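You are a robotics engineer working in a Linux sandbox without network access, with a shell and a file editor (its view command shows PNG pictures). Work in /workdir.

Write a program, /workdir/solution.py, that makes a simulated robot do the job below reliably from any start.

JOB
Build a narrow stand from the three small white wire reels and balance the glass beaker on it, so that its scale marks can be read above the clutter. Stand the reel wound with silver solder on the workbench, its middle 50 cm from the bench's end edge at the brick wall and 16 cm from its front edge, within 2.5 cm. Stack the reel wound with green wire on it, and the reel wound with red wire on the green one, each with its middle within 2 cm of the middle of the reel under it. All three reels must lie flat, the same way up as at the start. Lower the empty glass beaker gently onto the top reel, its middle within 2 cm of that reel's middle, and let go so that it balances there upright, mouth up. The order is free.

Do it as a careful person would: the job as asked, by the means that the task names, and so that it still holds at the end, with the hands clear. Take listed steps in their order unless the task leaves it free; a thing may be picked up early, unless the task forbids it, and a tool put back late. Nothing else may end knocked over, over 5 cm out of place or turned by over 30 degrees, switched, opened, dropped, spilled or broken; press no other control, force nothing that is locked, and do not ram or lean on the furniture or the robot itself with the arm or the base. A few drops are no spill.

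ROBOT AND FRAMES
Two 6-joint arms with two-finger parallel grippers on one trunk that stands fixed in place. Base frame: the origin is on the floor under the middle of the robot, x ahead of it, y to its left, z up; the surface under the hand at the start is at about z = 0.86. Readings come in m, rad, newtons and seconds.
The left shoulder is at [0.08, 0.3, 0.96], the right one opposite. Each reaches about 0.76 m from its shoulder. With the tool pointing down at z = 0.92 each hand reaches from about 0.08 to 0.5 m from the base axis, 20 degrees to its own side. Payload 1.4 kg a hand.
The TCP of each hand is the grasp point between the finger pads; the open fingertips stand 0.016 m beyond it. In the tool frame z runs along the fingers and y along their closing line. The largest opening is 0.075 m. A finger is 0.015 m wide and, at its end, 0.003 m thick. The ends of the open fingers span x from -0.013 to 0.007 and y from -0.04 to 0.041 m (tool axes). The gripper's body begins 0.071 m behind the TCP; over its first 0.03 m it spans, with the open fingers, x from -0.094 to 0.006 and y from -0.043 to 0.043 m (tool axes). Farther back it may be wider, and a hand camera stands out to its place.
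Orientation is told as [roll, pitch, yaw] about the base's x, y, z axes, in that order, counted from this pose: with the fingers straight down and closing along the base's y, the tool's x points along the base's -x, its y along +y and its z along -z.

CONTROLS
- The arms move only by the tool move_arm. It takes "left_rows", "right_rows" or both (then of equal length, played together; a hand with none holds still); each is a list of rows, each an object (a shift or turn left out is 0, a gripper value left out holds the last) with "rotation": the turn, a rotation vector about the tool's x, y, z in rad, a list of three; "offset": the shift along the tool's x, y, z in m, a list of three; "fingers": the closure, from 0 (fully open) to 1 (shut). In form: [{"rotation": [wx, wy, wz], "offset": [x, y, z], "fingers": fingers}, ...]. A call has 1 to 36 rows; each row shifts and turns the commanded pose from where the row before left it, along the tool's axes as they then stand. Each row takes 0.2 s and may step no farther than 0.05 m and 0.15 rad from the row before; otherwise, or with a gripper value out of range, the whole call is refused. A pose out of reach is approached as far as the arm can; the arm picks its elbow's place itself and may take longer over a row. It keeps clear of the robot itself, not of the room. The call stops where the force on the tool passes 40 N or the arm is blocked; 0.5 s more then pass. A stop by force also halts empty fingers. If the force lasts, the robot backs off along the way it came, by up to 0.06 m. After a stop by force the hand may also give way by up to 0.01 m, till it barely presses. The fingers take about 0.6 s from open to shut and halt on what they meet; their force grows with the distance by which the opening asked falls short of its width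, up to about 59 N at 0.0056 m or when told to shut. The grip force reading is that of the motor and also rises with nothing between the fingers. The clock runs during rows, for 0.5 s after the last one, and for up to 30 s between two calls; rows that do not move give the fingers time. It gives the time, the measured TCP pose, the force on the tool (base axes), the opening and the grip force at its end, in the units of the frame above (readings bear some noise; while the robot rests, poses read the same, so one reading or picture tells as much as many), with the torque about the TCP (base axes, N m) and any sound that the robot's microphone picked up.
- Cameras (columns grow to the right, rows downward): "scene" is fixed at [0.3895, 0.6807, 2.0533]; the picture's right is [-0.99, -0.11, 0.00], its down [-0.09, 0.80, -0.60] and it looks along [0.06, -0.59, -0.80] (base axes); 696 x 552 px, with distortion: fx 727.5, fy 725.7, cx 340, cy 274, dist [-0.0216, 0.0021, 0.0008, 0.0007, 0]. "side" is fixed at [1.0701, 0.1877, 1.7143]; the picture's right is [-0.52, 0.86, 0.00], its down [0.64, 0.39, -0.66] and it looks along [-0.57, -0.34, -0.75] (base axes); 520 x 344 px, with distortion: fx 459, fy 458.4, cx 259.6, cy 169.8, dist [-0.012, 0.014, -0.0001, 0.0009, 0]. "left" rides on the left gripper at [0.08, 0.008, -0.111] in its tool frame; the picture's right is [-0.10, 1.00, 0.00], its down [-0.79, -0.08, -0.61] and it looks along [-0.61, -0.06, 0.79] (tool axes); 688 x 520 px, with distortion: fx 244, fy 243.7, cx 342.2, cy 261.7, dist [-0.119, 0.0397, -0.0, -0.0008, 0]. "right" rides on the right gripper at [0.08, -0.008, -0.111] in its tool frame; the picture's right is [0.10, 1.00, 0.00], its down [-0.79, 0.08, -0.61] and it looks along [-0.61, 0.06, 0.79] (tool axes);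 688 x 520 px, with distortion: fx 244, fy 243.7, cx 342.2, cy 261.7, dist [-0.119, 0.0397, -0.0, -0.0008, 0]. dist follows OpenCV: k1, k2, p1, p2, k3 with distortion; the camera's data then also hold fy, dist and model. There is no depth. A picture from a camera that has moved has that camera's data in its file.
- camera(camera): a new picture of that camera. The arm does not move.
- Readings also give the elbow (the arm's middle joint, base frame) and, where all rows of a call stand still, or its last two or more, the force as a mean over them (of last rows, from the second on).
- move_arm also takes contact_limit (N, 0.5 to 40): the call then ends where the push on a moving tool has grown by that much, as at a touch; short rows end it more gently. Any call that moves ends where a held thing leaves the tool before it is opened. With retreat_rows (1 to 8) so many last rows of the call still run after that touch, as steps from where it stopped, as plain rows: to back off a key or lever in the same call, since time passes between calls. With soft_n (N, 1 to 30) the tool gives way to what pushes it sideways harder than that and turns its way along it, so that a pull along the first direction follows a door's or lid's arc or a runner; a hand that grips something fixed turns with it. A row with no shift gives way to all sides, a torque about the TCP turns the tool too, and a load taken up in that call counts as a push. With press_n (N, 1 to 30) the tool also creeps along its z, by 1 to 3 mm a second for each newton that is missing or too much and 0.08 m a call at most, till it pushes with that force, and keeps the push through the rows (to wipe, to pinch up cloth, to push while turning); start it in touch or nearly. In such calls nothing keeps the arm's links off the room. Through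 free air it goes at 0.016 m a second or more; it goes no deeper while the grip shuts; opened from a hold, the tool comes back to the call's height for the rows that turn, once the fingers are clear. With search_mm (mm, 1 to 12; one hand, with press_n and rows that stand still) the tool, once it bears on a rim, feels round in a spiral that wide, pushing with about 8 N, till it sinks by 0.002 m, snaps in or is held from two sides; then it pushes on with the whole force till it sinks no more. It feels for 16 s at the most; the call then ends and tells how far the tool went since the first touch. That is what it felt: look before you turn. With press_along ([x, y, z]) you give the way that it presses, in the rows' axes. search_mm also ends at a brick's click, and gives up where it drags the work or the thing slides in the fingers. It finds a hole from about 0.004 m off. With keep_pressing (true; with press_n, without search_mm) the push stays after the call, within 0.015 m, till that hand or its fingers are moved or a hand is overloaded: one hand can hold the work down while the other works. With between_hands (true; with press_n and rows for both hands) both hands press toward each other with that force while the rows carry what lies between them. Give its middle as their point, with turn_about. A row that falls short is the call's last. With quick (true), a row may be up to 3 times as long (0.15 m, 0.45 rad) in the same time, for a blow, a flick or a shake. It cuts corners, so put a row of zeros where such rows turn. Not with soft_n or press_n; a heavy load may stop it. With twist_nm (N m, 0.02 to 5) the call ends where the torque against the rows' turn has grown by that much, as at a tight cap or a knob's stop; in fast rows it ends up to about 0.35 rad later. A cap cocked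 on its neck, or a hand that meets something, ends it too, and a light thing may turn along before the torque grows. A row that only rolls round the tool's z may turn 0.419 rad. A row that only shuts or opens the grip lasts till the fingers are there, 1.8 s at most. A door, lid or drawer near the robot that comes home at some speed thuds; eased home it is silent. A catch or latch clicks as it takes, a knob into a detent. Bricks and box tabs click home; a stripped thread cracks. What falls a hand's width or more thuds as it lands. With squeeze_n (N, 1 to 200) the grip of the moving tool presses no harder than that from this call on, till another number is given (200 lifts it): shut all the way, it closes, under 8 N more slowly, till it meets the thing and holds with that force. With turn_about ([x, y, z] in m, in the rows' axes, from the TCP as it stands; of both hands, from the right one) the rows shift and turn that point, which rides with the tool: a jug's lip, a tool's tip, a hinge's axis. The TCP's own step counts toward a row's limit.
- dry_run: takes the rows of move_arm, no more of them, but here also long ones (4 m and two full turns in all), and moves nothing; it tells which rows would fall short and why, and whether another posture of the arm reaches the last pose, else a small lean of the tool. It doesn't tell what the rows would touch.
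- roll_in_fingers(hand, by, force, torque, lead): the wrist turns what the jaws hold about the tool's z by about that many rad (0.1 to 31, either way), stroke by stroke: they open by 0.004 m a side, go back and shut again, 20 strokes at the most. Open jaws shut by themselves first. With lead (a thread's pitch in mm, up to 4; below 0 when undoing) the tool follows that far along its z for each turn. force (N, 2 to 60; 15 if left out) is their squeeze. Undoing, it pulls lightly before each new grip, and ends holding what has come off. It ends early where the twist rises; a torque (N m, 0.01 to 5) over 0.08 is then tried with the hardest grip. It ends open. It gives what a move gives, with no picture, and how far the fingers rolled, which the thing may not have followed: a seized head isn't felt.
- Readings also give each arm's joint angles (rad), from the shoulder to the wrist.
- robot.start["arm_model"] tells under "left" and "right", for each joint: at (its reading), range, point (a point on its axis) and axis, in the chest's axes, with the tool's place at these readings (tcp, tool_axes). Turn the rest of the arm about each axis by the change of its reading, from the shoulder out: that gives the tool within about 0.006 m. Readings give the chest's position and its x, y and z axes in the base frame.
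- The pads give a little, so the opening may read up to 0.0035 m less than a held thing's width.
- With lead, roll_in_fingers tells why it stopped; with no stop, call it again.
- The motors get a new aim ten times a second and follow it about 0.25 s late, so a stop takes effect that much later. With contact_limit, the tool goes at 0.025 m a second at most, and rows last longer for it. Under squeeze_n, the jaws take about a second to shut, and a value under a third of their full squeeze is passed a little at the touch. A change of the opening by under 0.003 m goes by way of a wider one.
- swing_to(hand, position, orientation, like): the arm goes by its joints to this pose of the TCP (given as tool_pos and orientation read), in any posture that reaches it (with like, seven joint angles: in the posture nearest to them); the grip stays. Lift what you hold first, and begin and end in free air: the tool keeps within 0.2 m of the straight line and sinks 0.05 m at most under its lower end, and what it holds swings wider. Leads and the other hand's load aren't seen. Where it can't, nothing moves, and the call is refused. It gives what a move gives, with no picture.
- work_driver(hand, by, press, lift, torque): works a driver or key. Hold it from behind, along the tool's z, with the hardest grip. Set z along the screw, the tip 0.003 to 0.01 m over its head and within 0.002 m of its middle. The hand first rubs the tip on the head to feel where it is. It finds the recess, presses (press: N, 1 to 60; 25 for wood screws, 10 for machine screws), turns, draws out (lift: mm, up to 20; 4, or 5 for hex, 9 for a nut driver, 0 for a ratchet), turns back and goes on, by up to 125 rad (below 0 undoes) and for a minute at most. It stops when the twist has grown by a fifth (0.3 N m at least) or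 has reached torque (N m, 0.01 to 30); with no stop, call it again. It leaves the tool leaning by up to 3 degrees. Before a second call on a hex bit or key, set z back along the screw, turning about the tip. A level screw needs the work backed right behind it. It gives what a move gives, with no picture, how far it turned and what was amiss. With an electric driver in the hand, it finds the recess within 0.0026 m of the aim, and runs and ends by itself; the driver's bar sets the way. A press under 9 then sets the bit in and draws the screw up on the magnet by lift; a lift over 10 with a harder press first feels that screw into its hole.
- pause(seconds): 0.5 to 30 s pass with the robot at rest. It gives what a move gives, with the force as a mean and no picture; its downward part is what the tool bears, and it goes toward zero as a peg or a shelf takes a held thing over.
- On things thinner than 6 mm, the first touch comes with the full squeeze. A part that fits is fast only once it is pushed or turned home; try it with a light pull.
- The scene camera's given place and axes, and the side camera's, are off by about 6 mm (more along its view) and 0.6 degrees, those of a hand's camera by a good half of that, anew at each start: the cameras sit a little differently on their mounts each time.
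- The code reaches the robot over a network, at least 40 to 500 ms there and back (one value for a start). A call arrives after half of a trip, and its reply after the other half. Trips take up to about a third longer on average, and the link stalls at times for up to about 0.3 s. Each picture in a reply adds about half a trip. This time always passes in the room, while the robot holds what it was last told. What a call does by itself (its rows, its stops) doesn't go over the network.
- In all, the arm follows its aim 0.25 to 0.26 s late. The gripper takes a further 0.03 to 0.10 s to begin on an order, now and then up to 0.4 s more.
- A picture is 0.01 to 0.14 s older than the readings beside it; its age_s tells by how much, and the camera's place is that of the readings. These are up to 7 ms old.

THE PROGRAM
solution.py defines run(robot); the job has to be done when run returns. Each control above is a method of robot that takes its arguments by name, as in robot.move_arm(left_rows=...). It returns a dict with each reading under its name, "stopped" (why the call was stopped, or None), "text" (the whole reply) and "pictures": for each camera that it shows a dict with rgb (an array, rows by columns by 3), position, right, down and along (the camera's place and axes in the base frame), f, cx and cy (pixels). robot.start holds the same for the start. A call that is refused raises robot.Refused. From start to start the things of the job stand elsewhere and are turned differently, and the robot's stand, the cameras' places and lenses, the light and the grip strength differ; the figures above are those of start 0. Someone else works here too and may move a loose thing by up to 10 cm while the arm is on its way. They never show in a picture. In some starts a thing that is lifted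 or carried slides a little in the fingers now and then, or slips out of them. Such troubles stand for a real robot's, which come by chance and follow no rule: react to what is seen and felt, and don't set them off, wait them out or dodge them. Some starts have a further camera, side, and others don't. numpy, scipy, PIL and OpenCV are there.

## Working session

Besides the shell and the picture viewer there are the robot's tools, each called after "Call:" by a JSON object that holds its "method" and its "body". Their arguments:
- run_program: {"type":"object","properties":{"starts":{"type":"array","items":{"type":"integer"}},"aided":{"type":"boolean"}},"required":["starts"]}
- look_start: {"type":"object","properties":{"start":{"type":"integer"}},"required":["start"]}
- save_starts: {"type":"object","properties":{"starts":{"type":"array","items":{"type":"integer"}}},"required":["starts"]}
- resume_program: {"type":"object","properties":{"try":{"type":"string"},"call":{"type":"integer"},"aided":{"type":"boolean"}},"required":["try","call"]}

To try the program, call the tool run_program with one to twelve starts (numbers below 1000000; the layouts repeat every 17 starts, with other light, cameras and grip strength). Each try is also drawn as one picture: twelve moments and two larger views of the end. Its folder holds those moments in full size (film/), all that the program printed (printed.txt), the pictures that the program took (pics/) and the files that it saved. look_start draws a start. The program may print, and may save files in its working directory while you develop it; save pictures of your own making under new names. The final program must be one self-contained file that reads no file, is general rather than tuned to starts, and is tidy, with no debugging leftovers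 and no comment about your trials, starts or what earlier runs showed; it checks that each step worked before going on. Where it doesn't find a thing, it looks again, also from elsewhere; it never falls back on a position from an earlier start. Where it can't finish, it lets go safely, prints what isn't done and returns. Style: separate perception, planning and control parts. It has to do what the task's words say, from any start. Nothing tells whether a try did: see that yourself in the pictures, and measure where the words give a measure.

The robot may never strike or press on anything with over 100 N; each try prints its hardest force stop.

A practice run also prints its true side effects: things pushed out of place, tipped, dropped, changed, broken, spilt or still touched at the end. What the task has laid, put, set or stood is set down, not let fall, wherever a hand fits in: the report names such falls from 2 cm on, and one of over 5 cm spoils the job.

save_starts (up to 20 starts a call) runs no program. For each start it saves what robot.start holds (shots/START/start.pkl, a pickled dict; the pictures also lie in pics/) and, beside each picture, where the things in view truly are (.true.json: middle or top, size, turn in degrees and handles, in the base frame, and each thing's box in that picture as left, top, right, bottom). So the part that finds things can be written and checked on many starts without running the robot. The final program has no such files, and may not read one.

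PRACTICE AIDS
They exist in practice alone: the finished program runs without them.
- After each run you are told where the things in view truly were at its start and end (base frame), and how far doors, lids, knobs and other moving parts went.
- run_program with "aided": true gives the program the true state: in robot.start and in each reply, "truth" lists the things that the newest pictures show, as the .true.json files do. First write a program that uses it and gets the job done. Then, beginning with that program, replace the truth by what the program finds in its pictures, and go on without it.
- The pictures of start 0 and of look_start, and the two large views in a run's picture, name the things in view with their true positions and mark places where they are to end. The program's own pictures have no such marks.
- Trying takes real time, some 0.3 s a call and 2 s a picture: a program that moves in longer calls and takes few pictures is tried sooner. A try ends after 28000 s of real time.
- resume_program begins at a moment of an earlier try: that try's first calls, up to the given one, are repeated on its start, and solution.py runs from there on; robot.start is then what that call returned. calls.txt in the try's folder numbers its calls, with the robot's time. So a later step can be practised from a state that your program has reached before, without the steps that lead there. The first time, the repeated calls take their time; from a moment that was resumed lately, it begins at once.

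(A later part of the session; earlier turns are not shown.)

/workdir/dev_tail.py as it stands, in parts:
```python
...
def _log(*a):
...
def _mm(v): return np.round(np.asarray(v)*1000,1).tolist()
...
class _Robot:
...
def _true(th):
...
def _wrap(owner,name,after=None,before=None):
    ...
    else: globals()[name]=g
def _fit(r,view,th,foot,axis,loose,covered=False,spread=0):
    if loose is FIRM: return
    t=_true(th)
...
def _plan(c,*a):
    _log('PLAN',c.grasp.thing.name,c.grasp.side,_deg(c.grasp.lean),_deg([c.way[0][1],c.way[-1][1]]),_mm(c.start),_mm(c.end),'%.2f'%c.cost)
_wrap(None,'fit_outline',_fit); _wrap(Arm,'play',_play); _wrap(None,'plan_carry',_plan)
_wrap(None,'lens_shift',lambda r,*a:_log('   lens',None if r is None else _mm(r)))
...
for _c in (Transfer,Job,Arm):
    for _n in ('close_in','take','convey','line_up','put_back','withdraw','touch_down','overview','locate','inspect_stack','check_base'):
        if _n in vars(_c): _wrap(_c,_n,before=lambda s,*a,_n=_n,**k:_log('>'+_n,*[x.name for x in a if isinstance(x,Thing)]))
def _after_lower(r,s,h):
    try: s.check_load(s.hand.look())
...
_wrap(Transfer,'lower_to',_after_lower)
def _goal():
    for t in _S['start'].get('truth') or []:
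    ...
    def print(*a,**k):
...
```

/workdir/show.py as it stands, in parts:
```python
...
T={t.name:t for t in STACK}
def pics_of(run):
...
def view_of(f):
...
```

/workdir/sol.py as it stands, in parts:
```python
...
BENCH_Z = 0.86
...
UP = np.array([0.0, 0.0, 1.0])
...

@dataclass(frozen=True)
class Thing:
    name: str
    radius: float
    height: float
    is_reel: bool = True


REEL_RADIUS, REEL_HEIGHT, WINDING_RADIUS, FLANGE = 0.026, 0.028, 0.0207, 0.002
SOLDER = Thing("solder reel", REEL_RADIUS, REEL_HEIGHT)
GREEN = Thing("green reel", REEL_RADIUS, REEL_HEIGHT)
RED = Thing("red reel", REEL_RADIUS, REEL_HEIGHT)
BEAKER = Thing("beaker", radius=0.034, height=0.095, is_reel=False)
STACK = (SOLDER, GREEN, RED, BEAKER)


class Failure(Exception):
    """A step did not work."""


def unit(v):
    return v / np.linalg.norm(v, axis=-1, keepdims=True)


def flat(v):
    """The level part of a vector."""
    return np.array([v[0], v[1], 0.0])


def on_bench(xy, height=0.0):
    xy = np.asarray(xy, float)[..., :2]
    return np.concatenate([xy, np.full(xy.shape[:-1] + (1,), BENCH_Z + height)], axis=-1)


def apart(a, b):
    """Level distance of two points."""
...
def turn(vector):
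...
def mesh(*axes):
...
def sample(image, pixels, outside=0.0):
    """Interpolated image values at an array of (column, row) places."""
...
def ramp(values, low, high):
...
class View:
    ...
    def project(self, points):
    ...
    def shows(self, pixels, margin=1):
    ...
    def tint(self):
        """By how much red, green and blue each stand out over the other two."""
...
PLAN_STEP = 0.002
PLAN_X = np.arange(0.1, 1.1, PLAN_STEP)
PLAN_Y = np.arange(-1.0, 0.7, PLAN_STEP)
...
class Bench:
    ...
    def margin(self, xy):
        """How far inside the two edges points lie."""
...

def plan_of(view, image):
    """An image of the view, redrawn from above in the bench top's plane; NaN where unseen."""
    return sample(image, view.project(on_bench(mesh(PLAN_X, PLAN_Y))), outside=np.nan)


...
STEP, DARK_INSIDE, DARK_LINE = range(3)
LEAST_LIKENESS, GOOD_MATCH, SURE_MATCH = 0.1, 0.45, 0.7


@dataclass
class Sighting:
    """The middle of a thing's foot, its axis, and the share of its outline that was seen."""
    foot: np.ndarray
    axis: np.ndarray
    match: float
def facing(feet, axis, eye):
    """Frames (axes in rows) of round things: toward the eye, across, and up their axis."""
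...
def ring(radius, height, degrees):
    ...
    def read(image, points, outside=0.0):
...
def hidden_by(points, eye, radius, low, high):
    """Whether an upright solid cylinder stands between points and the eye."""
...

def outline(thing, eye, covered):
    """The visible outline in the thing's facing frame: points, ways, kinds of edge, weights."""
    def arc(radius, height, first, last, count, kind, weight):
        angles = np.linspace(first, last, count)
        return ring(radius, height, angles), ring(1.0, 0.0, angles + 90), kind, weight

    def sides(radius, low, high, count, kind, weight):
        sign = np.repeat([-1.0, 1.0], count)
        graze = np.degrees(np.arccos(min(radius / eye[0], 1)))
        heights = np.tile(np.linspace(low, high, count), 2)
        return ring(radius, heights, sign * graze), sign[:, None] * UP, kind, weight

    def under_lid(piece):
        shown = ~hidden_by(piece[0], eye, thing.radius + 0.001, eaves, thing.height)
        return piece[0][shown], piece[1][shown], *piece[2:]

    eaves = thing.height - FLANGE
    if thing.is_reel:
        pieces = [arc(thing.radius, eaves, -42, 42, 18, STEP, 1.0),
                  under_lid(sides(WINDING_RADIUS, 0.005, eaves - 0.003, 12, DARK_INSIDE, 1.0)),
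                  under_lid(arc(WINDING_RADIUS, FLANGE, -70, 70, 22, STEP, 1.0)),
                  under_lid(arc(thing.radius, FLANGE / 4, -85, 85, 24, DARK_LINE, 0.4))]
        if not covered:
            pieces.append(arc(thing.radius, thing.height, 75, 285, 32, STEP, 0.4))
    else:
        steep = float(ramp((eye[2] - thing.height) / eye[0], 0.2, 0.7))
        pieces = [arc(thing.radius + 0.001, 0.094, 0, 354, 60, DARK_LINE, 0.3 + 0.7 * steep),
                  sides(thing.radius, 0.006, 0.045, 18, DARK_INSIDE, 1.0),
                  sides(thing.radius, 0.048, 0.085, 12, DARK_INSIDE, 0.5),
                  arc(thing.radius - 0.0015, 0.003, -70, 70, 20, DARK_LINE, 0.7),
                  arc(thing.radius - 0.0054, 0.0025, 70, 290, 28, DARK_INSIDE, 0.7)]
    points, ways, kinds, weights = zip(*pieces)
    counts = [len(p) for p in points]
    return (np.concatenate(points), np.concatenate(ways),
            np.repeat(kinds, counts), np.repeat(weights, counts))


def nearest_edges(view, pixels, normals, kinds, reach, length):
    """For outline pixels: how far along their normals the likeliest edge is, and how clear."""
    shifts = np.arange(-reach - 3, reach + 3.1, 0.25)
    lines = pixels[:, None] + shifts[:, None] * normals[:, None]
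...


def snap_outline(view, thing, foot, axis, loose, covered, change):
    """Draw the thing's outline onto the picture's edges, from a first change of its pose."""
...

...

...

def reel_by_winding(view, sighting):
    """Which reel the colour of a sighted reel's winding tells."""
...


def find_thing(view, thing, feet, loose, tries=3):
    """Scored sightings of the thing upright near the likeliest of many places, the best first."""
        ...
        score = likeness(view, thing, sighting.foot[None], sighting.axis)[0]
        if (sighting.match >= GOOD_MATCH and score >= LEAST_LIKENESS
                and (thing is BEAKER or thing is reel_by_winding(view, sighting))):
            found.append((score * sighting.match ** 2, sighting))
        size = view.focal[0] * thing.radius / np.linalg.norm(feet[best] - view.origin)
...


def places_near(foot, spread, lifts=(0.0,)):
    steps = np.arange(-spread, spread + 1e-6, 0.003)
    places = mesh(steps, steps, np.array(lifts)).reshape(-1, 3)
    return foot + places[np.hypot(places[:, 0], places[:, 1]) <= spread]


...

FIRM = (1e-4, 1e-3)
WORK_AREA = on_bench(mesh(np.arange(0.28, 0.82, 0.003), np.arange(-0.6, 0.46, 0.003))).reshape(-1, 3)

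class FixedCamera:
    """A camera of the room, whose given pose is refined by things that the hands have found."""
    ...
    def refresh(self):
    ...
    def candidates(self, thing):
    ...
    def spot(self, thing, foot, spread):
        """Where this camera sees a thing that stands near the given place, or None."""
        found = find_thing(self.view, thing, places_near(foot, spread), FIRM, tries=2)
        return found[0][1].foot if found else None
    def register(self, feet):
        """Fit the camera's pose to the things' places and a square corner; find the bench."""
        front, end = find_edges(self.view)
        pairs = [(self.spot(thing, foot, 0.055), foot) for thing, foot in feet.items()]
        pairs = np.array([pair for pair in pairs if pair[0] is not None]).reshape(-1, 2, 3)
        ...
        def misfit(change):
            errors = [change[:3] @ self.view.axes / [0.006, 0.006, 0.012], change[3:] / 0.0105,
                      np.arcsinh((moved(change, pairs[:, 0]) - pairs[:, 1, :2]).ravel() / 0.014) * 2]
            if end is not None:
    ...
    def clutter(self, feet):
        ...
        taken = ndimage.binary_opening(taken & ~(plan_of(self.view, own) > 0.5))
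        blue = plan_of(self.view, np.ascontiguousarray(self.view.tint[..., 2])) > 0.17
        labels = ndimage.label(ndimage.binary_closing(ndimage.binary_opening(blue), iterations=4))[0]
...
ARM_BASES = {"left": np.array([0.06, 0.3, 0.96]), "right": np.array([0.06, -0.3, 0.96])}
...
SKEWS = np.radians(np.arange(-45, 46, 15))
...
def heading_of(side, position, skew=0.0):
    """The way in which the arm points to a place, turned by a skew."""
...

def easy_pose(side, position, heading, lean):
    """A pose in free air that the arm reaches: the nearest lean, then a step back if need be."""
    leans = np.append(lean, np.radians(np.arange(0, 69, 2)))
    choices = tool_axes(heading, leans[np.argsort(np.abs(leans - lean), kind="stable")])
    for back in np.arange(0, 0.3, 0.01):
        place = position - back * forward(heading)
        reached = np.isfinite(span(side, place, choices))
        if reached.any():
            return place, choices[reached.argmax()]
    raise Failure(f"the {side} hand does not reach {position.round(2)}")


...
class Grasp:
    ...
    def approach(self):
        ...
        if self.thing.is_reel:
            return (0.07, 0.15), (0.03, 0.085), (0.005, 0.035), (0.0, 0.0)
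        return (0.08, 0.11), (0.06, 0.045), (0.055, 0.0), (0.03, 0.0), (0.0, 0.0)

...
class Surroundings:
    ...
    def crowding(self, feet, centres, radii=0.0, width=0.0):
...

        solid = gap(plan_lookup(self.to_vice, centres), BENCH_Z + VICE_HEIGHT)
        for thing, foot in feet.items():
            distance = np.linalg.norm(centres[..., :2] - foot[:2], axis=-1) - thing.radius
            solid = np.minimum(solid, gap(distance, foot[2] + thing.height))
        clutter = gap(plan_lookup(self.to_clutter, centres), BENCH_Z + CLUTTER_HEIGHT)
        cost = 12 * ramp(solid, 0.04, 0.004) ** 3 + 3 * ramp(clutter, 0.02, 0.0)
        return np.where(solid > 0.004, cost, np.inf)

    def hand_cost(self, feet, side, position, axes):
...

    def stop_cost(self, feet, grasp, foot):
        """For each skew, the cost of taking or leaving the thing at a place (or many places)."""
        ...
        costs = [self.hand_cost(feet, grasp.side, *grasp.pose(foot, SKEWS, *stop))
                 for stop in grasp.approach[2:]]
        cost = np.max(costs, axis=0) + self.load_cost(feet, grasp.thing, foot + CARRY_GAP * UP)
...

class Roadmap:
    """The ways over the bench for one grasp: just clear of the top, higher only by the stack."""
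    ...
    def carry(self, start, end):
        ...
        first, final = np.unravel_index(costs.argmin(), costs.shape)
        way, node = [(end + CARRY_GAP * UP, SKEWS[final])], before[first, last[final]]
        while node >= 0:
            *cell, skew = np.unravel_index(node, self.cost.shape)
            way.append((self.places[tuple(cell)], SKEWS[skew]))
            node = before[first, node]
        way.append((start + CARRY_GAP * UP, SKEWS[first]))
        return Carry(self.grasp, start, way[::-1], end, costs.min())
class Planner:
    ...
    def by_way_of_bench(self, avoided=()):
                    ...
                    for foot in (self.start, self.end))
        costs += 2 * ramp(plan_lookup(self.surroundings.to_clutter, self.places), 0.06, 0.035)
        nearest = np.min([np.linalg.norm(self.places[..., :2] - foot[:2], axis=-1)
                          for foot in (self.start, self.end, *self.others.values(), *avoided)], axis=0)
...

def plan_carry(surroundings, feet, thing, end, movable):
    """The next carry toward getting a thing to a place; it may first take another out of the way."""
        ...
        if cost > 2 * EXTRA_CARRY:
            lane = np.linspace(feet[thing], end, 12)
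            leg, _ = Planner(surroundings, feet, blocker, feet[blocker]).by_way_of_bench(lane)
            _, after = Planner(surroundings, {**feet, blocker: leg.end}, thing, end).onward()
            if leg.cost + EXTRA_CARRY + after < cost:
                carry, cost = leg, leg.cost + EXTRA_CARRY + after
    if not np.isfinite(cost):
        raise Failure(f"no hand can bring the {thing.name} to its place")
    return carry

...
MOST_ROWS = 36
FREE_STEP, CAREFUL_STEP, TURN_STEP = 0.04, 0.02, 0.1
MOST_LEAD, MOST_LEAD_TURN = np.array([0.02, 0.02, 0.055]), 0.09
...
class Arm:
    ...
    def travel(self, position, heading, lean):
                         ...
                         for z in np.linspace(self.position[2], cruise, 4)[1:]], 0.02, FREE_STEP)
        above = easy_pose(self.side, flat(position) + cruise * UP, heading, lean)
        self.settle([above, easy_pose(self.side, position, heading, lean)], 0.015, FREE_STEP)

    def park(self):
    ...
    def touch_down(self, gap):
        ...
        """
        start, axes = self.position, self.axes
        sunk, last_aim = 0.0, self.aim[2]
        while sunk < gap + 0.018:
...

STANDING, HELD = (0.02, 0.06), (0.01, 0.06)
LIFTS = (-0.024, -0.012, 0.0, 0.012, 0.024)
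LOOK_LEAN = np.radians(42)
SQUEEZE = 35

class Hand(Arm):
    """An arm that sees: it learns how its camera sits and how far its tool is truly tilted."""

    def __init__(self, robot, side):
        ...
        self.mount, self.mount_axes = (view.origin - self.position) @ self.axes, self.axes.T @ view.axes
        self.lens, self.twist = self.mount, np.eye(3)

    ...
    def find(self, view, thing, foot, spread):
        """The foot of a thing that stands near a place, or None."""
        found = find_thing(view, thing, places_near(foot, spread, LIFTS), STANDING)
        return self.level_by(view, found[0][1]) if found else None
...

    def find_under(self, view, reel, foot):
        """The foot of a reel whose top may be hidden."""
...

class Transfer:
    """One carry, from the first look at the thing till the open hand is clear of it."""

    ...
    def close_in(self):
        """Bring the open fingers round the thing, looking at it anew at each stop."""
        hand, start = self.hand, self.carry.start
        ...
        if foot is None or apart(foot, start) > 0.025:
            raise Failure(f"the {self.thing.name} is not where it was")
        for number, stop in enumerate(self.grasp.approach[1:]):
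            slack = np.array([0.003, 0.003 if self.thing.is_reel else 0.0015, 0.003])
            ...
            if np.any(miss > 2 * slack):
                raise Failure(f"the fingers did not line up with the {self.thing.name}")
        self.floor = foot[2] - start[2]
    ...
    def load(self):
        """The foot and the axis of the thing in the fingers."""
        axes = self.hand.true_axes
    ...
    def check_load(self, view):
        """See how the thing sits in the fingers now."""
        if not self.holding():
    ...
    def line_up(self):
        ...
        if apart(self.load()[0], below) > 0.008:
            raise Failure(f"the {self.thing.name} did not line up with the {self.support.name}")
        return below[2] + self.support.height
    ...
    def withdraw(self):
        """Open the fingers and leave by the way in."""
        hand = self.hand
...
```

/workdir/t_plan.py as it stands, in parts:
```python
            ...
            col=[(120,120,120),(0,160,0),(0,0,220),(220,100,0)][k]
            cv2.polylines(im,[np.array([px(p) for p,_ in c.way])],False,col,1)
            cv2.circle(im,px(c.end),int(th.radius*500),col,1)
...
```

View /workdir/pics/show.png

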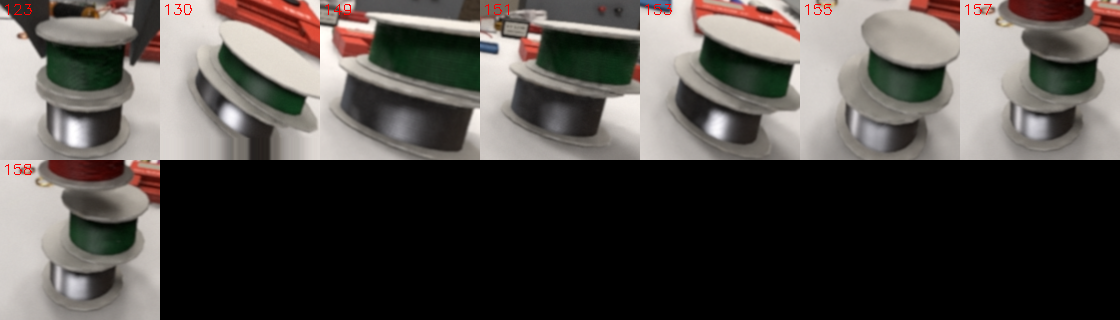

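```bash
cd /workdir && python3 - <<'E'
s=open('src/12_things.py').read()
s=s.replace('''LEAST_LIKENESS, GOOD_MATCH, SURE_MATCH = 0.1, 0.45, 0.7
''','''LEAST_LIKENESS, GOOD_MATCH, SURE_MATCH = 0.1, 0.45, 0.7

# How freely a fit may move a thing toward the eye, across and up (m), and tilt it both ways (rad).
STANDING = (0.05, 0.05, 0.02, 0.06, 0.06)
LEVEL = (0.05, 0.05, 1e-4, 1e-3, 1e-3)
HELD = (0.01, 1e-4, 0.01, 0.03, 0.01)
FROZEN = (1e-6,) * 5
''')
a=s.index('def outline'); b=s.index('def nearest_edges')
s=s[:a]+'''def outline(thing, eye, covered):
    """The visible outline in the thing's facing frame.

    It gives points, the outline's way at each, the kind of edge, a weight and the usual contrast.
    """
    def arc(radius, height, first, last, count, *edge):
        angles = np.linspace(first, last, count)
        return ring(radius, height, angles), ring(1.0, 0.0, angles + 90), *edge

    def sides(radius, low, high, count, *edge):
        sign = np.repeat([-1.0, 1.0], count)
        graze = np.degrees(np.arccos(min(radius / eye[0], 1)))
        heights = np.tile(np.linspace(low, high, count), 2)
        return ring(radius, heights, sign * graze), sign[:, None] * UP, *edge

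    def under_lid(piece):
        shown = ~hidden_by(piece[0], eye, thing.radius + 0.001, eaves, thing.height)
        return piece[0][shown], piece[1][shown], *piece[2:]

    eaves = thing.height - FLANGE
    if thing.is_reel:
        pieces = [arc(thing.radius, eaves, -42, 42, 18, STEP, 1.0, 0.2),
                  under_lid(sides(WINDING_RADIUS, 0.005, eaves - 0.003, 12, DARK_INSIDE, 1.0, 0.2)),
                  under_lid(arc(WINDING_RADIUS, FLANGE, -70, 70, 22, STEP, 1.0, 0.2)),
                  under_lid(arc(thing.radius, FLANGE / 4, -85, 85, 24, DARK_LINE, 0.4, 0.032))]
        if not covered:
            pieces.append(arc(thing.radius, thing.height, 75, 285, 32, STEP, 0.4, 0.032))
    else:
        low = float(ramp((eye[2] - thing.height) / eye[0], 0.6, 0.1))
        pieces = [arc(thing.radius + 0.001, 0.094, 0, 354, 60, DARK_LINE, 1 - 0.8 * low, 0.06 + 0.1 * low),
                  sides(thing.radius, 0.006, 0.045, 18, DARK_INSIDE, 1.0, 0.06),
                  sides(thing.radius, 0.048, 0.085, 12, STEP, 0.5, 0.06),
                  arc(thing.radius - 0.0015, 0.003, -70, 70, 24, DARK_LINE, 0.6 + 1.2 * low, 0.06 + 0.3 * low),
                  arc(thing.radius - 0.0054, 0.0025, 70, 290, 28, DARK_INSIDE, 0.7 - 0.2 * low, 0.06)]
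    points, ways, *edges = zip(*pieces)
    counts = [len(piece) for piece in points]
    return np.concatenate(points), np.concatenate(ways), *(np.repeat(edge, counts) for edge in edges)


'''+s[b:]
a=s.index('def snap_outline'); b=s.index('def reel_by_winding')
s=s[:a]+'''def snap_outline(view, thing, foot, axis, loose, covered=False, nudge=(0.0, 0.0, 0.0)):
    """Draw the thing's outline onto the picture's edges, starting a nudge away from a pose."""
    frame = facing(foot, axis, view.origin)
    stiffness = np.array(loose) ** -2.0

    def pose(change):
        return foot + change[:3] @ frame, unit(axis + change[3:] @ frame[:2])

    def drawn(change, points):
        place, upward = pose(change)
        return view.project(place + points @ facing(place, upward, view.origin))

    change = np.append(frame @ nudge, [0.0, 0.0])
    size = view.focal[0] * thing.radius / np.linalg.norm(foot - view.origin)
    for share in (0.16, 0.12, 0.09, 0.06, 0.04, 0.04):
        place, upward = pose(change)
        eye = facing(place, upward, view.origin) @ (view.origin - place)
        points, ways, kinds, weights, contrasts = outline(thing, eye, covered)
        pixels = drawn(change, points)
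        normals = unit(drawn(change, points + 1e-4 * ways) - pixels + 1e-9)[:, ::-1] * [-1, 1]
        shifts, clear = nearest_edges(view, pixels, normals, kinds, max(share * size, 2), size / 20)
        seen = ramp(clear / contrasts, 0.1 if thing.is_reel else 0.25, 1)
        slopes = np.stack([((drawn(change + step, points) - pixels) * normals).sum(1) / 1e-5
                           for step in np.eye(5) * 1e-5], axis=1)
        gaps = shifts
        for slack in (share * size, 1.0, 0.7, 0.7):
            trusted = slopes.T * weights * seen / (1 + (gaps / slack) ** 2)
            step = np.linalg.solve(trusted @ slopes + np.diag(stiffness),
                                   trusted @ shifts - stiffness * change)
            gaps = shifts - slopes @ step
        change = change + step
    weights = weights * np.where(view.shows(pixels, 4), 1, 0.3)
    match = np.average(seen * ramp(np.abs(gaps), 1.2 + size / 40, 0.4), weights=weights)
    return Sighting(*pose(change), float(match))


def fit_outline(view, thing, foot, axis, loose, covered=False, nudges=()):
    """The best fit of the thing's outline, from starts near a pose and from further nudges."""
    starts = [np.zeros(3), *(0.004 * view.axes.T[:2]), *(-0.004 * view.axes.T[:2]), *nudges]
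    if loose is STANDING:
        starts += [share * (foot - view.origin) for share in (-0.14, -0.07, 0.07, 0.14)]
    return max((snap_outline(view, thing, foot, axis, loose, covered, start) for start in starts),
               key=lambda sighting: sighting.match)


'''+s[b:]
s=s.replace('''        if (sighting.match >= GOOD_MATCH and score >= LEAST_LIKENESS
                and (thing is BEAKER or thing is reel_by_winding(view, sighting))):
''','''        if score >= LEAST_LIKENESS and is_sighted(view, thing, sighting):
''')
s=s.replace('''def find_thing(''','''def is_sighted(view, thing, sighting):
    return sighting.match >= GOOD_MATCH and thing in (BEAKER, reel_by_winding(view, sighting))


def find_thing(''')
s=s.replace('''def places_near(foot, spread, lifts=(0.0,)):
    steps = np.arange(-spread, spread + 1e-6, 0.003)
    places = mesh(steps, steps, np.array(lifts)).reshape(-1, 3)
    return foot + places[np.hypot(places[:, 0], places[:, 1]) <= spread]''','''def scatter(spread, lifts=(0.0,), step=0.003):
    """Shifts that fill a level disc, at each of some heights."""
    steps = np.arange(-spread, spread + 1e-6, step)
    shifts = mesh(steps, steps, np.array(lifts)).reshape(-1, 3)
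    return shifts[np.hypot(shifts[:, 0], shifts[:, 1]) <= spread + 1e-6]''')
open('src/12_things.py','w').write(s)

s=open('src/13_fixed.py').read()
s=s.replace('FIRM = (1e-4, 1e-3)\n','').replace('FIRM','LEVEL').replace('places_near(foot, spread)','foot + scatter(spread)')
s=s.replace("/ 0.014) * 2]","/ 0.028) * 2]").replace("foot, 0.055), foot)","foot, 0.06), foot)")
a=s.index('        blue = plan_of')
s=s[:a]+'''        blue = ndimage.binary_closing(ndimage.binary_opening(self.view.tint[..., 2] > 0.17), iterations=5)
        tall = np.all([plan_of(self.view, blue.astype(np.float32), z) > 0.5 for z in (0.01, 0.07)], axis=0)
        labels = ndimage.label(tall)[0]
        large = np.bincount(labels.ravel()) * PLAN_STEP ** 2 > 0.002
        return taken, large[labels] & (labels > 0)


'''
open('src/13_fixed.py','w').write(s)
s=open('src/11_bench.py').read()
s=s.replace('''def plan_of(view, image):
    """An image of the view, redrawn from above in the bench top's plane; NaN where unseen."""
    return sample(image, view.project(on_bench(mesh(PLAN_X, PLAN_Y))), outside=np.nan)''','''def plan_of(view, image, height=0.0):
    """An image of the view, redrawn from above in a plane over the bench; NaN where unseen."""
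    return sample(image, view.project(on_bench(mesh(PLAN_X, PLAN_Y), height)), outside=np.nan)''')
open('src/11_bench.py','w').write(s)

s=open('src/20_reach.py').read()
s=s.replace('''    """A pose in free air that the arm reaches: the nearest lean, then a step back if need be."""
    leans = np.append(lean, np.radians(np.arange(0, 69, 2)))
    choices = tool_axes(heading, leans[np.argsort(np.abs(leans - lean), kind="stable")])
    for back in np.arange(0, 0.3, 0.01):
        place = position - back * forward(heading)
        reached = np.isfinite(span(side, place, choices))
        if reached.any():
            return place, choices[reached.argmax()]
    raise Failure(f"the {side} hand does not reach {position.round(2)}")
''','''    """The pose in free air that the arm reaches with the least change of lean and step back."""
    backs, changes = mesh(np.arange(0, 0.3, 0.01), np.radians(np.arange(-30, 61, 2))).reshape(-1, 2).T
    places, axes = position - backs[:, None] * forward(heading), tool_axes(heading, lean + changes)
    reached = np.isfinite(span(side, places, axes)) & (lean + changes < FLATTEST_LEAN)
    if not reached.any():
        raise Failure(f"the {side} hand does not reach {position.round(2)}")
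    best = np.where(reached, back_cost * backs + changes ** 2, np.inf).argmin()
    return places[best], axes[best]
''').replace("def easy_pose(side, position, heading, lean):","def easy_pose(side, position, heading, lean, back_cost=100.0):").replace("SKEWS =","FLATTEST_LEAN = np.radians(72)\nSKEWS =")
open('src/20_reach.py','w').write(s)

s=open('src/21_routes.py').read()
s=s.replace('''        solid = gap(plan_lookup(self.to_vice, centres), BENCH_Z + VICE_HEIGHT)
        for thing, foot in feet.items():
            distance = np.linalg.norm(centres[..., :2] - foot[:2], axis=-1) - thing.radius
            solid = np.minimum(solid, gap(distance, foot[2] + thing.height))
        clutter = gap(plan_lookup(self.to_clutter, centres), BENCH_Z + CLUTTER_HEIGHT)
        cost = 12 * ramp(solid, 0.04, 0.004) ** 3 + 3 * ramp(clutter, 0.02, 0.0)
        return np.where(solid > 0.004, cost, np.inf)
''','''        things = np.min([gap(np.linalg.norm(centres[..., :2] - foot[:2], axis=-1) - thing.radius,
                             foot[2] + thing.height) for thing, foot in feet.items()], axis=0)
        vice = gap(plan_lookup(self.to_vice, centres), BENCH_Z + VICE_HEIGHT)
        clutter = gap(plan_lookup(self.to_clutter, centres), BENCH_Z + CLUTTER_HEIGHT)
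        cost = 12 * ramp(things, 0.04, 0.004) ** 3 + 12 * ramp(vice, 0.05, 0) + 3 * ramp(clutter, 0.02, 0)
        return np.where(things > 0.004, cost, np.inf)
''')
s=s.replace('''    def stop_cost(''','''    def is_bare(self, places):
        """Whether a thing could be set down at places without meeting clutter or the bench's edge."""
        return (plan_lookup(self.to_clutter, places) > 0.045) & (self.bench.margin(places[..., :2]) > 0.07)

    def stop_cost(''')
a=s.index('@dataclass\nclass Carry'); b=s.index('class Roadmap')
s=s[:a]+'''@dataclass
class Waypoint:
    """A place of the carried thing's foot; `haven` tells that it may be set down right below."""
    place: np.ndarray
    skew: float
    haven: bool = False


@dataclass
class Carry:
    """A grasp and the way between two resting places."""
    grasp: Grasp
    start: np.ndarray
    way: list
    end: np.ndarray
    cost: float


def legs_of(way):
    """The way cut into short legs that are either level or plumb."""
    legs = [[way[0]], []]
    for here, there in zip(way, way[1:]):
        rise = there.place[2] - here.place[2]
        if rise > 0.003:
            legs += [[Waypoint(here.place + rise * UP, here.skew)], [there]]
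        elif rise < -0.003:
            legs += [[Waypoint(there.place - rise * UP, there.skew)], [there], []]
        elif len(legs[-1]) < 4:
            legs[-1].append(there)
        else:
            legs.append([there])
    return [leg for leg in legs if leg]


'''+s[b:]
s=s.replace('''        way, node = [(end + CARRY_GAP * UP, SKEWS[final])], before[first, last[final]]
''','''        way, node = [Waypoint(end + CARRY_GAP * UP, SKEWS[final])], before[first, last[final]]
''').replace('''            way.append((self.places[tuple(cell)], SKEWS[skew]))
''','''            place = self.places[tuple(cell)]
            haven = self.cost.flat[node] < 1.4 and self.surroundings.is_bare(place)
            way.append(Waypoint(place, SKEWS[skew], haven))
''').replace("way.append((start + CARRY_GAP * UP, SKEWS[first]))","way.append(Waypoint(start + CARRY_GAP * UP, SKEWS[first], haven=True))")
s=s.replace("        costs += 2 * ramp(plan_lookup(self.surroundings.to_clutter, self.places), 0.06, 0.035)\n","        costs += 2 * ~self.surroundings.is_bare(self.places)\n")
s=s.replace('''def plan_carry(''','''def plan_aside(surroundings, feet, thing, avoided=()):
    """A carry of a thing to a free place on the bench."""
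    return Planner(surroundings, feet, thing, feet[thing]).by_way_of_bench(avoided)[0]


def plan_carry(''').replace('''            lane = np.linspace(feet[thing], end, 12)
            leg, _ = Planner(surroundings, feet, blocker, feet[blocker]).by_way_of_bench(lane)
''','''            leg = plan_aside(surroundings, feet, blocker, np.linspace(feet[thing], end, 12))
''').replace('''    if not np.isfinite(cost):
        raise Failure(f"no hand can bring the {thing.name} to its place")
''','')
open('src/21_routes.py','w').write(s)

s=open('src/30_arm.py').read()
a=s.index('        start, axes = self.position, self.axes\n        sunk')
s=s[:a]+'''        start, axes, push = self.position, self.axes, 0.0
        for _ in range(40):
            before = self.position[2]
            left = gap - (start[2] - before)
            if left < -0.018:
                break
            self.follow([(flat(start) + (before - TOUCH_STEP) * UP, axes)])
            sunk = before - self.position[2]
            push = 0.0 if sunk > 0.6 * TOUCH_STEP else push + TOUCH_STEP - sunk
            if push > 0.004 + np.clip(2.5 * (left - sunk - 0.002), 0, 0.018):
                self.play(self.rows_to(self.aim + (push + 0.002) * UP, self.aim_axes, CAREFUL_STEP))
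                return
        raise Failure(f"the {self.side} hand found nothing to set its load on")


'''
s=s.replace("FREE_STEP, CAREFUL_STEP, TURN_STEP = 0.04, 0.02, 0.1","FREE_STEP, CAREFUL_STEP, TOUCH_STEP, TURN_STEP = 0.04, 0.02, 0.0025, 0.1")
s=s.replace('''        above = easy_pose(self.side, flat(position) + cruise * UP, heading, lean)
        self.settle([above, easy_pose(self.side, position, heading, lean)], 0.015, FREE_STEP)
''','''        self.settle([easy_pose(self.side, place, heading, lean, back_cost=1.0)
                     for place in (flat(position) + cruise * UP, position)], 0.015, FREE_STEP)
''')
open('src/30_arm.py','w').write(s)

s=open('src/31_hand.py').read()
s=s.replace("STANDING, HELD = (0.02, 0.06), (0.01, 0.06)\n","").replace("places_near(foot, spread, LIFTS)","foot + scatter(spread, LIFTS)")
s=s.replace('''    """An arm that sees: it learns how its camera sits and how far its tool is truly tilted."""
''','''    """An arm that sees.

    It learns where its camera sits (`lens`), how its tool is tilted against the readings (`twist`)
    and by how much its readings differ from the fixed cameras' map (`offset`).
    """
''').replace("self.lens, self.twist = self.mount, np.eye(3)","self.lens, self.twist, self.offset = self.mount, np.eye(3), np.zeros(3)")
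a=s.index('    def find_under'); b=s.index('class Transfer')
s=s[:a]+'''    def find_covered(self, view, reel, foot):
        """The foot of a reel whose top may be hidden, or None."""
        sighting = fit_outline(view, reel, foot, UP, STANDING, True)
        if sighting.match < SURE_MATCH or not is_sighted(view, reel, sighting):
            nudges = scatter(0.024, (-0.006, 0.0, 0.006), 0.008)
            sighting = fit_outline(view, reel, foot, UP, STANDING, True, nudges)
        return self.level_by(view, sighting) if is_sighted(view, reel, sighting) else None

    def see_stack(self, place, things):
        """The feet of as many of the things as stand on each other at a place of the map."""
        view = self.look_over(place)
        feet = [self.find_covered(view, things[0], place + self.offset)]
        if feet[0] is None:
            return []
        for lower, thing in zip(things, things[1:]):
            sighting = fit_outline(view, thing, feet[-1] + lower.height * UP, UP, LEVEL, True,
                                   scatter(0.024, step=0.006))
            if not is_sighted(view, thing, sighting):
                break
            feet.append(sighting.foot)
        return feet

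    def look_over(self, place, skew=0.0):
        """A view of a place of the map from above and behind."""
        heading = heading_of(self.side, place, skew)
        self.travel(on_bench(place, LOOK_HEIGHT) + self.offset - LOOK_BACK * forward(heading),
                    heading, LOOK_LEAN)
        return self.look()

    def open(self):
        closure = max(1 - self.opening / FULL_OPENING, 0)
        self.play([{"fingers": closure * share} for share in (0.8, 0.5, 0.0)])

    def shut(self):
        self.play([{"fingers": 1.0}], squeeze_n=SQUEEZE)


'''
s=s.replace("LOOK_LEAN = np.radians(42)\nSQUEEZE = 35","LOOK_BACK, LOOK_HEIGHT, LOOK_LEAN = 0.085, 0.17, np.radians(42)\nFULL_OPENING, SQUEEZE = 0.075, 35")
open('src/31_hand.py','w').write(s)
s=open('src/12_things.py').read()
s=s.replace('''    return max((snap_outline(view, thing, foot, axis, loose, covered, start) for start in starts),
               key=lambda sighting: sighting.match)''','''    return max((snap_outline(view, thing, foot, axis, loose, covered, start) for start in starts),
               key=lambda sighting: (is_sighted(view, thing, sighting), sighting.match))''')
open('src/12_things.py','w').write(s)
s=open('src/20_reach.py').read()
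s=s.replace("(0.07, 0.15), ","").replace("(0.08, 0.11), ","")
open('src/20_reach.py','w').write(s)
s=open('src/21_routes.py').read()
s=s.replace("grasp.approach[2:]","grasp.approach[1:]")
open('src/21_routes.py','w').write(s)
E
cat > src/32_transfer.py <<'E'
SLIDES = scatter(0.006, np.arange(-0.036, 0.005, 0.006), 0.006)
HOVER_GAP, TOUCH_CREEP = 0.012, 0.002


class Transfer:
    """One carry, from the first look at the thing till the open hand is clear of it."""

    def __init__(self, hand, carry, support=None, support_foot=None):
        """`support_foot` is where this hand has seen the reel that the thing is to stand on."""
        self.hand, self.carry, self.support, self.support_foot = hand, carry, support, support_foot
        self.grasp, self.thing = carry.grasp, carry.grasp.thing
        self.skew = carry.way[0].skew
        self.gripped_foot = self.held_foot = self.held_axis = None
        self.trail = []
        self.last_place = carry.start

    def run(self):
        foot = self.first_look()
        try:
            self.take(self.close_in(foot))
            self.convey()
            self.lower_to(self.line_up() if self.support else self.as_read(self.carry.end)[2])
        except Failure:
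            self.put_back()
            raise
        finally:
            self.withdraw()

    def as_read(self, place):
        """A place of the map in the hand's readings, true to what it saw at both ends of the way."""
        start, end, offset = self.carry.start, self.carry.end, self.hand.offset
        if self.support is None:
            return place + offset
        share = apart(place, start) / max(apart(place, start) + apart(place, end), 1e-6)
        return place + (1 - share) * offset + share * (self.support_foot + self.support.height * UP - end)

    def first_look(self):
        hand, expected = self.hand, self.carry.start + self.hand.offset
        view = hand.look_over(self.carry.start, self.skew)
        if self.carry.start[2] > BENCH_Z + 0.01:
            return hand.track(view, self.thing, expected)
        foot = hand.find(view, self.thing, expected, 0.045)
        if foot is None or apart(foot, expected) > 0.025:
            raise Failure(f"the {self.thing.name} is not where it was")
        return foot

    def stop_pose(self, foot, stop):
        position, axes = self.grasp.pose(foot, self.skew, *stop)
        if stop == self.grasp.approach[0]:
            heading = heading_of(self.hand.side, foot, self.skew)
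            position, axes = easy_pose(self.hand.side, position, heading, self.grasp.lean)
        return self.hand.unrolled(position, axes)

    def close_in(self, foot):
        """Bring the open fingers round the thing, looking at it anew at each stop."""
        hand = self.hand
        for number, stop in enumerate(self.grasp.approach):
            slack = np.array([0.003, 0.003 if self.thing.is_reel else 0.0015, 0.003])
            slack += 0.01 if number == 0 else [0.003, 0, 0.003] if any(stop) else 0
            for _ in range(4):
                hand.settle([self.stop_pose(foot, stop)], slack.max())
                foot = hand.track(hand.look(), self.thing, foot)
                position, axes = self.stop_pose(foot, stop)
                miss = np.abs([np.cross(axes[:, 1], UP), axes[:, 1], UP] @ (position - hand.position))
                if np.all(miss < slack):
                    break
            if np.any(miss > 2 * slack):
                raise Failure(f"the fingers did not line up with the {self.thing.name}")
        hand.offset = foot - self.carry.start
        return foot

    def take(self, foot):
        hand = self.hand
        hand.shut()
        if not self.holding():
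            raise Failure(f"the fingers missed the {self.thing.name}")
        sighting = fit_outline(hand.look(), self.thing, foot, UP, STANDING)
        self.note_load(sighting if sighting.match >= GOOD_MATCH else Sighting(foot, UP, 0.0))
        self.gripped_foot = self.held_foot

    def holding(self):
        return -0.008 < self.hand.opening - 2 * self.thing.radius < 0.006

    def note_load(self, sighting):
        self.held_foot = (sighting.foot - self.hand.position) @ self.hand.true_axes
        self.held_axis = sighting.axis @ self.hand.true_axes

    def load(self):
        """The foot and the axis of the thing in the fingers."""
        axes = self.hand.true_axes
        return self.hand.position + axes @ self.held_foot, axes @ self.held_axis

    def check_load(self, view):
        """See how the thing sits in the fingers now."""
        if not self.holding():
            raise Failure(f"the {self.thing.name} slipped out of the fingers")
        sighting = snap_outline(view, self.thing, *self.load(), FROZEN)
        if sighting.match < SURE_MATCH:
            slid = fit_outline(view, self.thing, *self.load(), HELD, nudges=SLIDES)
            sighting = slid if slid.match > sighting.match + 0.15 else sighting
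        if sighting.match < 0.8 * GOOD_MATCH:
            raise Failure(f"the {self.thing.name} is not seen in the fingers")
        self.note_load(sighting)

    def move_along(self, leg):
        poses = []
        for point in leg:
            _, axes = self.hand.unrolled(*self.grasp.pose(point.place, point.skew))
            poses.append((self.as_read(point.place) - axes @ self.hand.twist @ self.held_foot, axes))
        self.skew = leg[-1].skew
        self.hand.settle(poses, 0.006)

    def convey(self):
        """Carry the thing leg by leg; give up where it has slid too far to be carried on safely."""
        for leg in legs_of(self.carry.way):
            self.trail += leg
            self.move_along(leg)
            self.check_load(self.hand.look())
            slide = np.linalg.norm(self.held_foot - self.gripped_foot)
            if slide > 0.005 + 0.12 * self.thing.height and apart(leg[-1].place, self.carry.end) > 0.06:
                raise Failure(f"the {self.thing.name} slid in the fingers")

    def line_up(self):
        """Hold the thing upright and centred just over its support; return the support's top."""
        hand = self.hand
        for looks_left in range(5, -1, -1):
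            view = hand.look()
            below = hand.find_covered(view, self.support, self.support_foot)
            if below is None:
                raise Failure(f"the {self.support.name} is not where it was put")
            self.support_foot = below
            self.check_load(view)
            foot, axis = self.load()
            target = (below + (self.support.height + HOVER_GAP) * UP
                      - TOUCH_CREEP * unit(flat(hand.axes[:, 2])))
            if not looks_left or apart(foot, target) < 0.003 and abs(foot[2] - target[2]) < 0.006:
                break
            axes = turn(np.cross(axis, UP)) @ hand.axes
            if axis[2] > np.cos(0.04) or np.isinf(span(hand.side, hand.position, axes)):
                axes = hand.axes
            hand.settle([(target - axes @ hand.twist @ self.held_foot, axes)], 0.004)
        if apart(foot, target) > 0.008:
            raise Failure(f"the {self.thing.name} did not line up with the {self.support.name}")
        return below[2] + self.support.height

    def lower_to(self, height):
        self.hand.touch_down(self.load()[0][2] - height)

    def put_back(self):
        """Set a thing that is still held down at the last haven that it passed."""
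        if not self.trail or not self.holding():
            return
        havens = [number for number, point in enumerate(self.trail) if point.haven]
        back = self.trail[havens[-1]:][::-1]
        if len(back) > 1:
            for leg in legs_of(back):
                self.move_along(leg)
        self.lower_to(self.as_read(back[-1].place)[2] - CARRY_GAP)

    def withdraw(self):
        """Open the fingers and leave by the way in."""
        hand, stops = self.hand, self.grasp.approach
        if self.trail:
            self.last_place = on_bench(hand.position - hand.offset)
        hand.open()
        foot = hand.position - self.grasp.height * UP
        hand.settle([(self.stop_pose(foot, stop)[0], hand.axes) for stop in stops[-2:0:-1]], 0.012)
        hand.follow([self.stop_pose(foot, stops[0])])


E
cat > src/40_job.py <<'E'
# --------------------------------------------------------------------------------------------
# Job
# --------------------------------------------------------------------------------------------

SEARCH_PLACES = on_bench(mesh(np.array([0.46, 0.62]), np.arange(-0.4, 0.36, 0.15))).reshape(-1, 3)
MOST_CARRIES = 20
NEAT, STACK_LIMIT, GOAL_LIMIT = 0.009, 0.016, 0.02


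class Job:
    """Keeps the map of the four things and works toward the finished stack."""

    def __init__(self, robot):
        self.hands = {side: Hand(robot, side) for side in ARM_BASES}
        self.cameras = [FixedCamera(robot, name) for name in ("scene", "side")
                        if name in robot.start["pictures"]]
        self.feet, self.stack = {}, []
        self.placings = dict.fromkeys(STACK, 0)
        self.goal = self.surroundings = None

    def do(self):
        self.survey()
        for _ in range(MOST_CARRIES):
            if not self.unfinished():
                return
            self.attempt(*self.next_carry())
        if self.unfinished():
            raise Failure("too many carries went wrong")

    def park(self):
        for hand in self.hands.values():
            hand.park()

    def overview(self):
        self.park()
        for camera in self.cameras:
            camera.refresh()

    def use(self, side):
        """A hand, with the other one out of its way."""
        for hand in self.hands.values():
            if hand.side != side:
                hand.park()
        return self.hands[side]

    def survey(self):
        """Find the things, the goal and the clutter."""
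        self.overview()
        for side in self.hands:
            self.use(side).learn_lens()
        sighted = {thing: self.search(thing) for thing in STACK}
        self.overview()
        for camera in self.cameras:
            camera.register({thing: on_bench(foot) for thing, (_, foot) in sighted.items()})
        for thing in reversed(STACK):
            self.note(thing, *sighted[thing])
        benches = [camera.bench for camera in self.cameras if camera.bench]
        if not benches:
            raise Failure("the bench's edges were not found")
        self.goal = np.mean([bench.goal for bench in benches
                             if apart(bench.goal, benches[0].goal) < 0.03], axis=0)
        taken, vice = zip(*(camera.clutter(self.feet) for camera in self.cameras))
        self.surroundings = Surroundings(benches[0], np.all(taken, axis=0), np.any(vice, axis=0))

    def search(self, thing, last_hand=None):
        """The hand that finds a thing on the bench, and the foot that it sees.

        It looks where the fixed cameras suspect the thing and where it last was, then everywhere.
        """
        hints = sorted((pair for camera in self.cameras for pair in camera.candidates(thing)),
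                       key=lambda pair: -pair[0])
        hints = [sighting.foot for _, sighting in hints[:4]]
        last = [on_bench(self.feet[thing])] if thing in self.feet else []
        tried = []
        for place in hints[:1] + last + hints[1:] + list(SEARCH_PLACES):
            if any(apart(place, other) < 0.04 for other in tried):
                continue
            tried.append(place)
            side = "left" if place[1] > 0 else "right"
            hand = self.use(last_hand.side if last_hand and apart(place, last[0]) < 0.05 else side)
            foot = hand.find(hand.look_over(place), thing, place + hand.offset, 0.12)
            if foot is not None and apart(foot, place + hand.offset) > 0.045:
                place = on_bench(foot - hand.offset)
                foot = hand.find(hand.look_over(place), thing, place + hand.offset, 0.045)
            if foot is not None:
                return hand, foot
        raise Failure(f"the {thing.name} was not found standing on the bench")

    def spot(self, thing, place, spread):
        """Where the fixed cameras see a thing near a place, or None."""
        spots = [camera.spot(thing, place, spread) for camera in self.cameras]
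        spots = sorted((spot for spot in spots if spot is not None), key=lambda spot: apart(spot, place))
        return np.mean([spot for spot in spots if apart(spot, spots[0]) < 0.02], axis=0) if spots else None

    def note(self, thing, hand, foot):
        """Enter a thing that a hand has seen on the bench into the map."""
        guess = on_bench(foot - hand.offset)
        spot = self.spot(thing, guess, 0.03)
        self.feet[thing] = guess if spot is None else on_bench(spot)
        hand.offset = foot - self.feet[thing]

    def inspect_stack(self, hand):
        """See which of the stacked things are still there and how they stand; return their feet."""
        if not self.stack:
            return []
        base = self.feet[SOLDER]
        seen = hand.see_stack(base, self.stack)
        self.stack = self.stack[:len(seen)]
        for thing, foot in zip(self.stack, seen):
            self.feet[thing] = base + foot - seen[0]
        return seen

    def review(self, hand, doubtful):
        """Bring the map up to date from the fixed cameras, and by a hand where they fail."""
        self.overview()
        if self.stack and self.stack[-1].is_reel:
            top = self.stack[-1]
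            spot = self.spot(top, self.feet[top], 0.03)
            shift = 0 if spot is None else flat(spot - self.feet[top])
            self.feet.update({thing: self.feet[thing] + shift for thing in self.stack})
        for thing in STACK[len(self.stack):]:
            spot = None if thing in doubtful else self.spot(thing, on_bench(self.feet[thing]), 0.015)
            if spot is None:
                self.note(thing, *self.search(thing, hand if thing in doubtful else None))
            else:
                self.feet[thing] = on_bench(spot)

    def place_of(self, thing):
        """Where a thing belongs, and the reel under it."""
        if thing is SOLDER:
            return self.goal, None
        support = STACK[STACK.index(thing) - 1]
        return self.feet[support] + support.height * UP, support

    def unfinished(self):
        """The things from the lowest one on that is not in its place."""
        for level, thing in enumerate(self.stack):
            worth_redoing = thing is self.stack[-1] and thing.is_reel and self.placings[thing] < 3
            limit = NEAT if worth_redoing else GOAL_LIMIT if thing is SOLDER else STACK_LIMIT
            if apart(self.feet[thing], self.place_of(thing)[0]) > limit:
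                return STACK[level:]
        return STACK[len(self.stack):]

    def next_carry(self):
        """The next carry, and whether it ends in the thing's place."""
        thing = self.unfinished()[0]
        end = self.place_of(thing)[0]
        if thing in self.stack[:-1]:
            carry = plan_aside(self.surroundings, self.feet, self.stack[-1])
        else:
            carry = plan_carry(self.surroundings, self.feet, thing, end, self.unfinished()[1:])
        if np.isinf(carry.cost):
            raise Failure(f"no hand can bring the {thing.name} to its place")
        return carry, carry.end is end

    def attempt(self, carry, final):
        """Do a carry and see what came of it."""
        hand, thing = self.use(carry.grasp.side), carry.grasp.thing
        support, support_foot = self.place_of(thing)[1] if final else None, None
        if support:
            seen = self.inspect_stack(hand)
            if support not in self.stack:
                print(f"Looking again: the {support.name} is not where it was put.")
                self.review(hand, [support])
                return
            support_foot = seen[STACK.index(support)]
        transfer, doubtful = Transfer(hand, carry, support, support_foot), []
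        try:
            transfer.run()
            self.placings[thing] += final
        except Failure as failure:
            print(f"Looking again: {failure}.")
            doubtful.append(thing)
        self.feet[thing] = transfer.last_place if doubtful else carry.end
        self.stack = [other for other in self.stack if other is not thing]
        if thing is STACK[len(self.stack)] and apart(self.feet[thing], self.place_of(thing)[0]) < 0.05:
            self.stack.append(thing)
        topped = BEAKER in self.stack
        if thing in self.stack or doubtful and transfer.trail:
            self.inspect_stack(hand)
        if topped and BEAKER not in self.stack:
            raise Failure("the beaker is not seen on the stack")
        self.review(hand, doubtful)


def run(robot):
    job = Job(robot)
    try:
        job.do()
        print("Done: the three reels are stacked and the beaker stands on them.")
    except (Failure, robot.Refused) as failure:
        print(f"Stopped: {failure}. Not in place: {', '.join(t.name for t in job.unfinished())}.")
        try:
            job.park()
        except (Failure, robot.Refused) as stuck:
            print(f"The hands are not parked: {stuck}.")
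E
python3 - <<'E'
s=open('/workdir/dev_tail.py').read()
s=s.replace("covered=False,spread=0):\n    if loose is FIRM: return","covered=False,nudges=()):\n    if view.focal[0]>300: return\n    spread=len(nudges)")
s=s.replace("'locate','inspect_stack','check_base'","'search','inspect_stack','review'")
s=s.replace("_wrap(None,'plan_carry',_plan)","_wrap(Job,'next_carry',lambda r,s:_plan(r[0]))")
a=s.index("def _after_lower"); b=s.index("def _goal")
s=s[:a]+'''def _held(r,view,th,foot,axis,loose,*a):
    if loose is FROZEN: _fit(r,view,th,foot,axis,loose)
_wrap(None,'snap_outline',_held)
def _map(r,s,*a):
    _log('MAP',len(s.stack),[(th.name[:3],_mm((f-_true(th)[0])[:2]) if _true(th) else _mm(f)) for th,f in s.feet.items()],'off',[_mm(h.offset) for h in s.hands.values()],'miss',[_mm(apart(s.feet[t],s.place_of(t)[0])) for t in s.stack])
_wrap(Job,'review',_map); _wrap(Job,'survey',_map)
_wrap(FixedCamera,'spot',lambda r,s,th,*a:r is None and _log('   nospot',s.name,th.name))
'''+s[b:]
open('/workdir/dev_tail.py','w').write(s)
E
sed -i 's/c.way\[0\]\[1\]/c.way[0].skew/; s/c.way\[-1\]\[1\]/c.way[-1].skew/; s/px(p) for p,_ in c.way/px(p.place) for p in c.way/' dev_tail.py t_plan.py
./build.sh run; grep -n "while " solution.py; python3 -m pyflakes sol.py 2>/dev/null; export OMP_NUM_THREADS=1 OPENBLAS_NUM_THREADS=1; python3 -c "import solution"; python3 t_plan.py "[1,6]"
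cat > /tmp/a.py <<'E'
import sys,time; sys.path.insert(0,'/workdir')
from show import *
for run in ['008_start7','009_start1','009_start4','009_start10','009_start15']:
    run='runs/'+run; P=pics_of(run); fits=pickle.load(open(run+'/fits.pkl','rb')); out=[]
    for f in [f for f in fits if f[4]=='beaker' and f[7]==(.01,.06)][::2]:
        v=view_of(P[f[0]]); v.origin,v.axes=f[2],f[3]
        a=fit_outline(v,BEAKER,f[9],f[10],STANDING); wrong=snap_outline(v,BEAKER,a.foot+.012*a.axis,a.axis,FROZEN); b=fit_outline(v,BEAKER,a.foot+.012*a.axis,a.axis,HELD,nudges=SLIDES)
        out.append('%.2f/%.2f/%.2f:%.0f'%(a.match,wrong.match,b.match,1000*np.linalg.norm(a.foot-b.foot)))
    print(*out)
E
python3 /tmp/a.py
```

```text
837:        while node >= 0:
1 sol r40 0>0 0.2 | gre r40 0>0 1.0 | bea l58 0>15 0.2[0.66 0.06] | red l40 0>0 0.1[0.53 0.05] | red r46 0>0 1.0 | bea l63 0>0 0.8 9.6s
6 sol r40 0>0 0.4 | gre r46 0>0 1.0 | red l40 0>0 0.3[0.53 0.01] | red r46 -15>0 1.3 | bea l63 0>0 0.9 8.9s
0.59/0.29/0.59:0 0.69/0.29/0.69:0 0.67/0.30/0.67:0 0.62/0.33/0.62:0
0.70/0.31/0.70:0 0.68/0.27/0.68:0 0.66/0.30/0.66:0 0.68/0.36/0.68:0 0.69/0.32/0.70:0 0.64/0.30/0.64:0 0.62/0.33/0.63:0 0.66/0.30/0.67:0 0.64/0.29/0.64:0
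0.65/0.30/0.65:0 0.73/0.49/0.73:0 0.58/0.15/0.59:0 0.68/0.35/0.69:0 0.63/0.30/0.63:0 0.61/0.34/0.61:0 0.58/0.34/0.58:0 0.61/0.37/0.62:0 0.56/0.34/0.56:0
0.59/0.28/0.60:0 0.66/0.29/0.66:0 0.65/0.29/0.66:0 0.71/0.37/0.71:0 0.68/0.40/0.69:0 0.74/0.37/0.74:0 0.64/0.37/0.64:0 0.67/0.36/0.67:0
0.60/0.32/0.60:0 0.69/0.38/0.70:0 0.61/0.36/0.60:0 0.70/0.35/0.70:0 0.61/0.18/0.62:2 0.64/0.22/0.65:0
```

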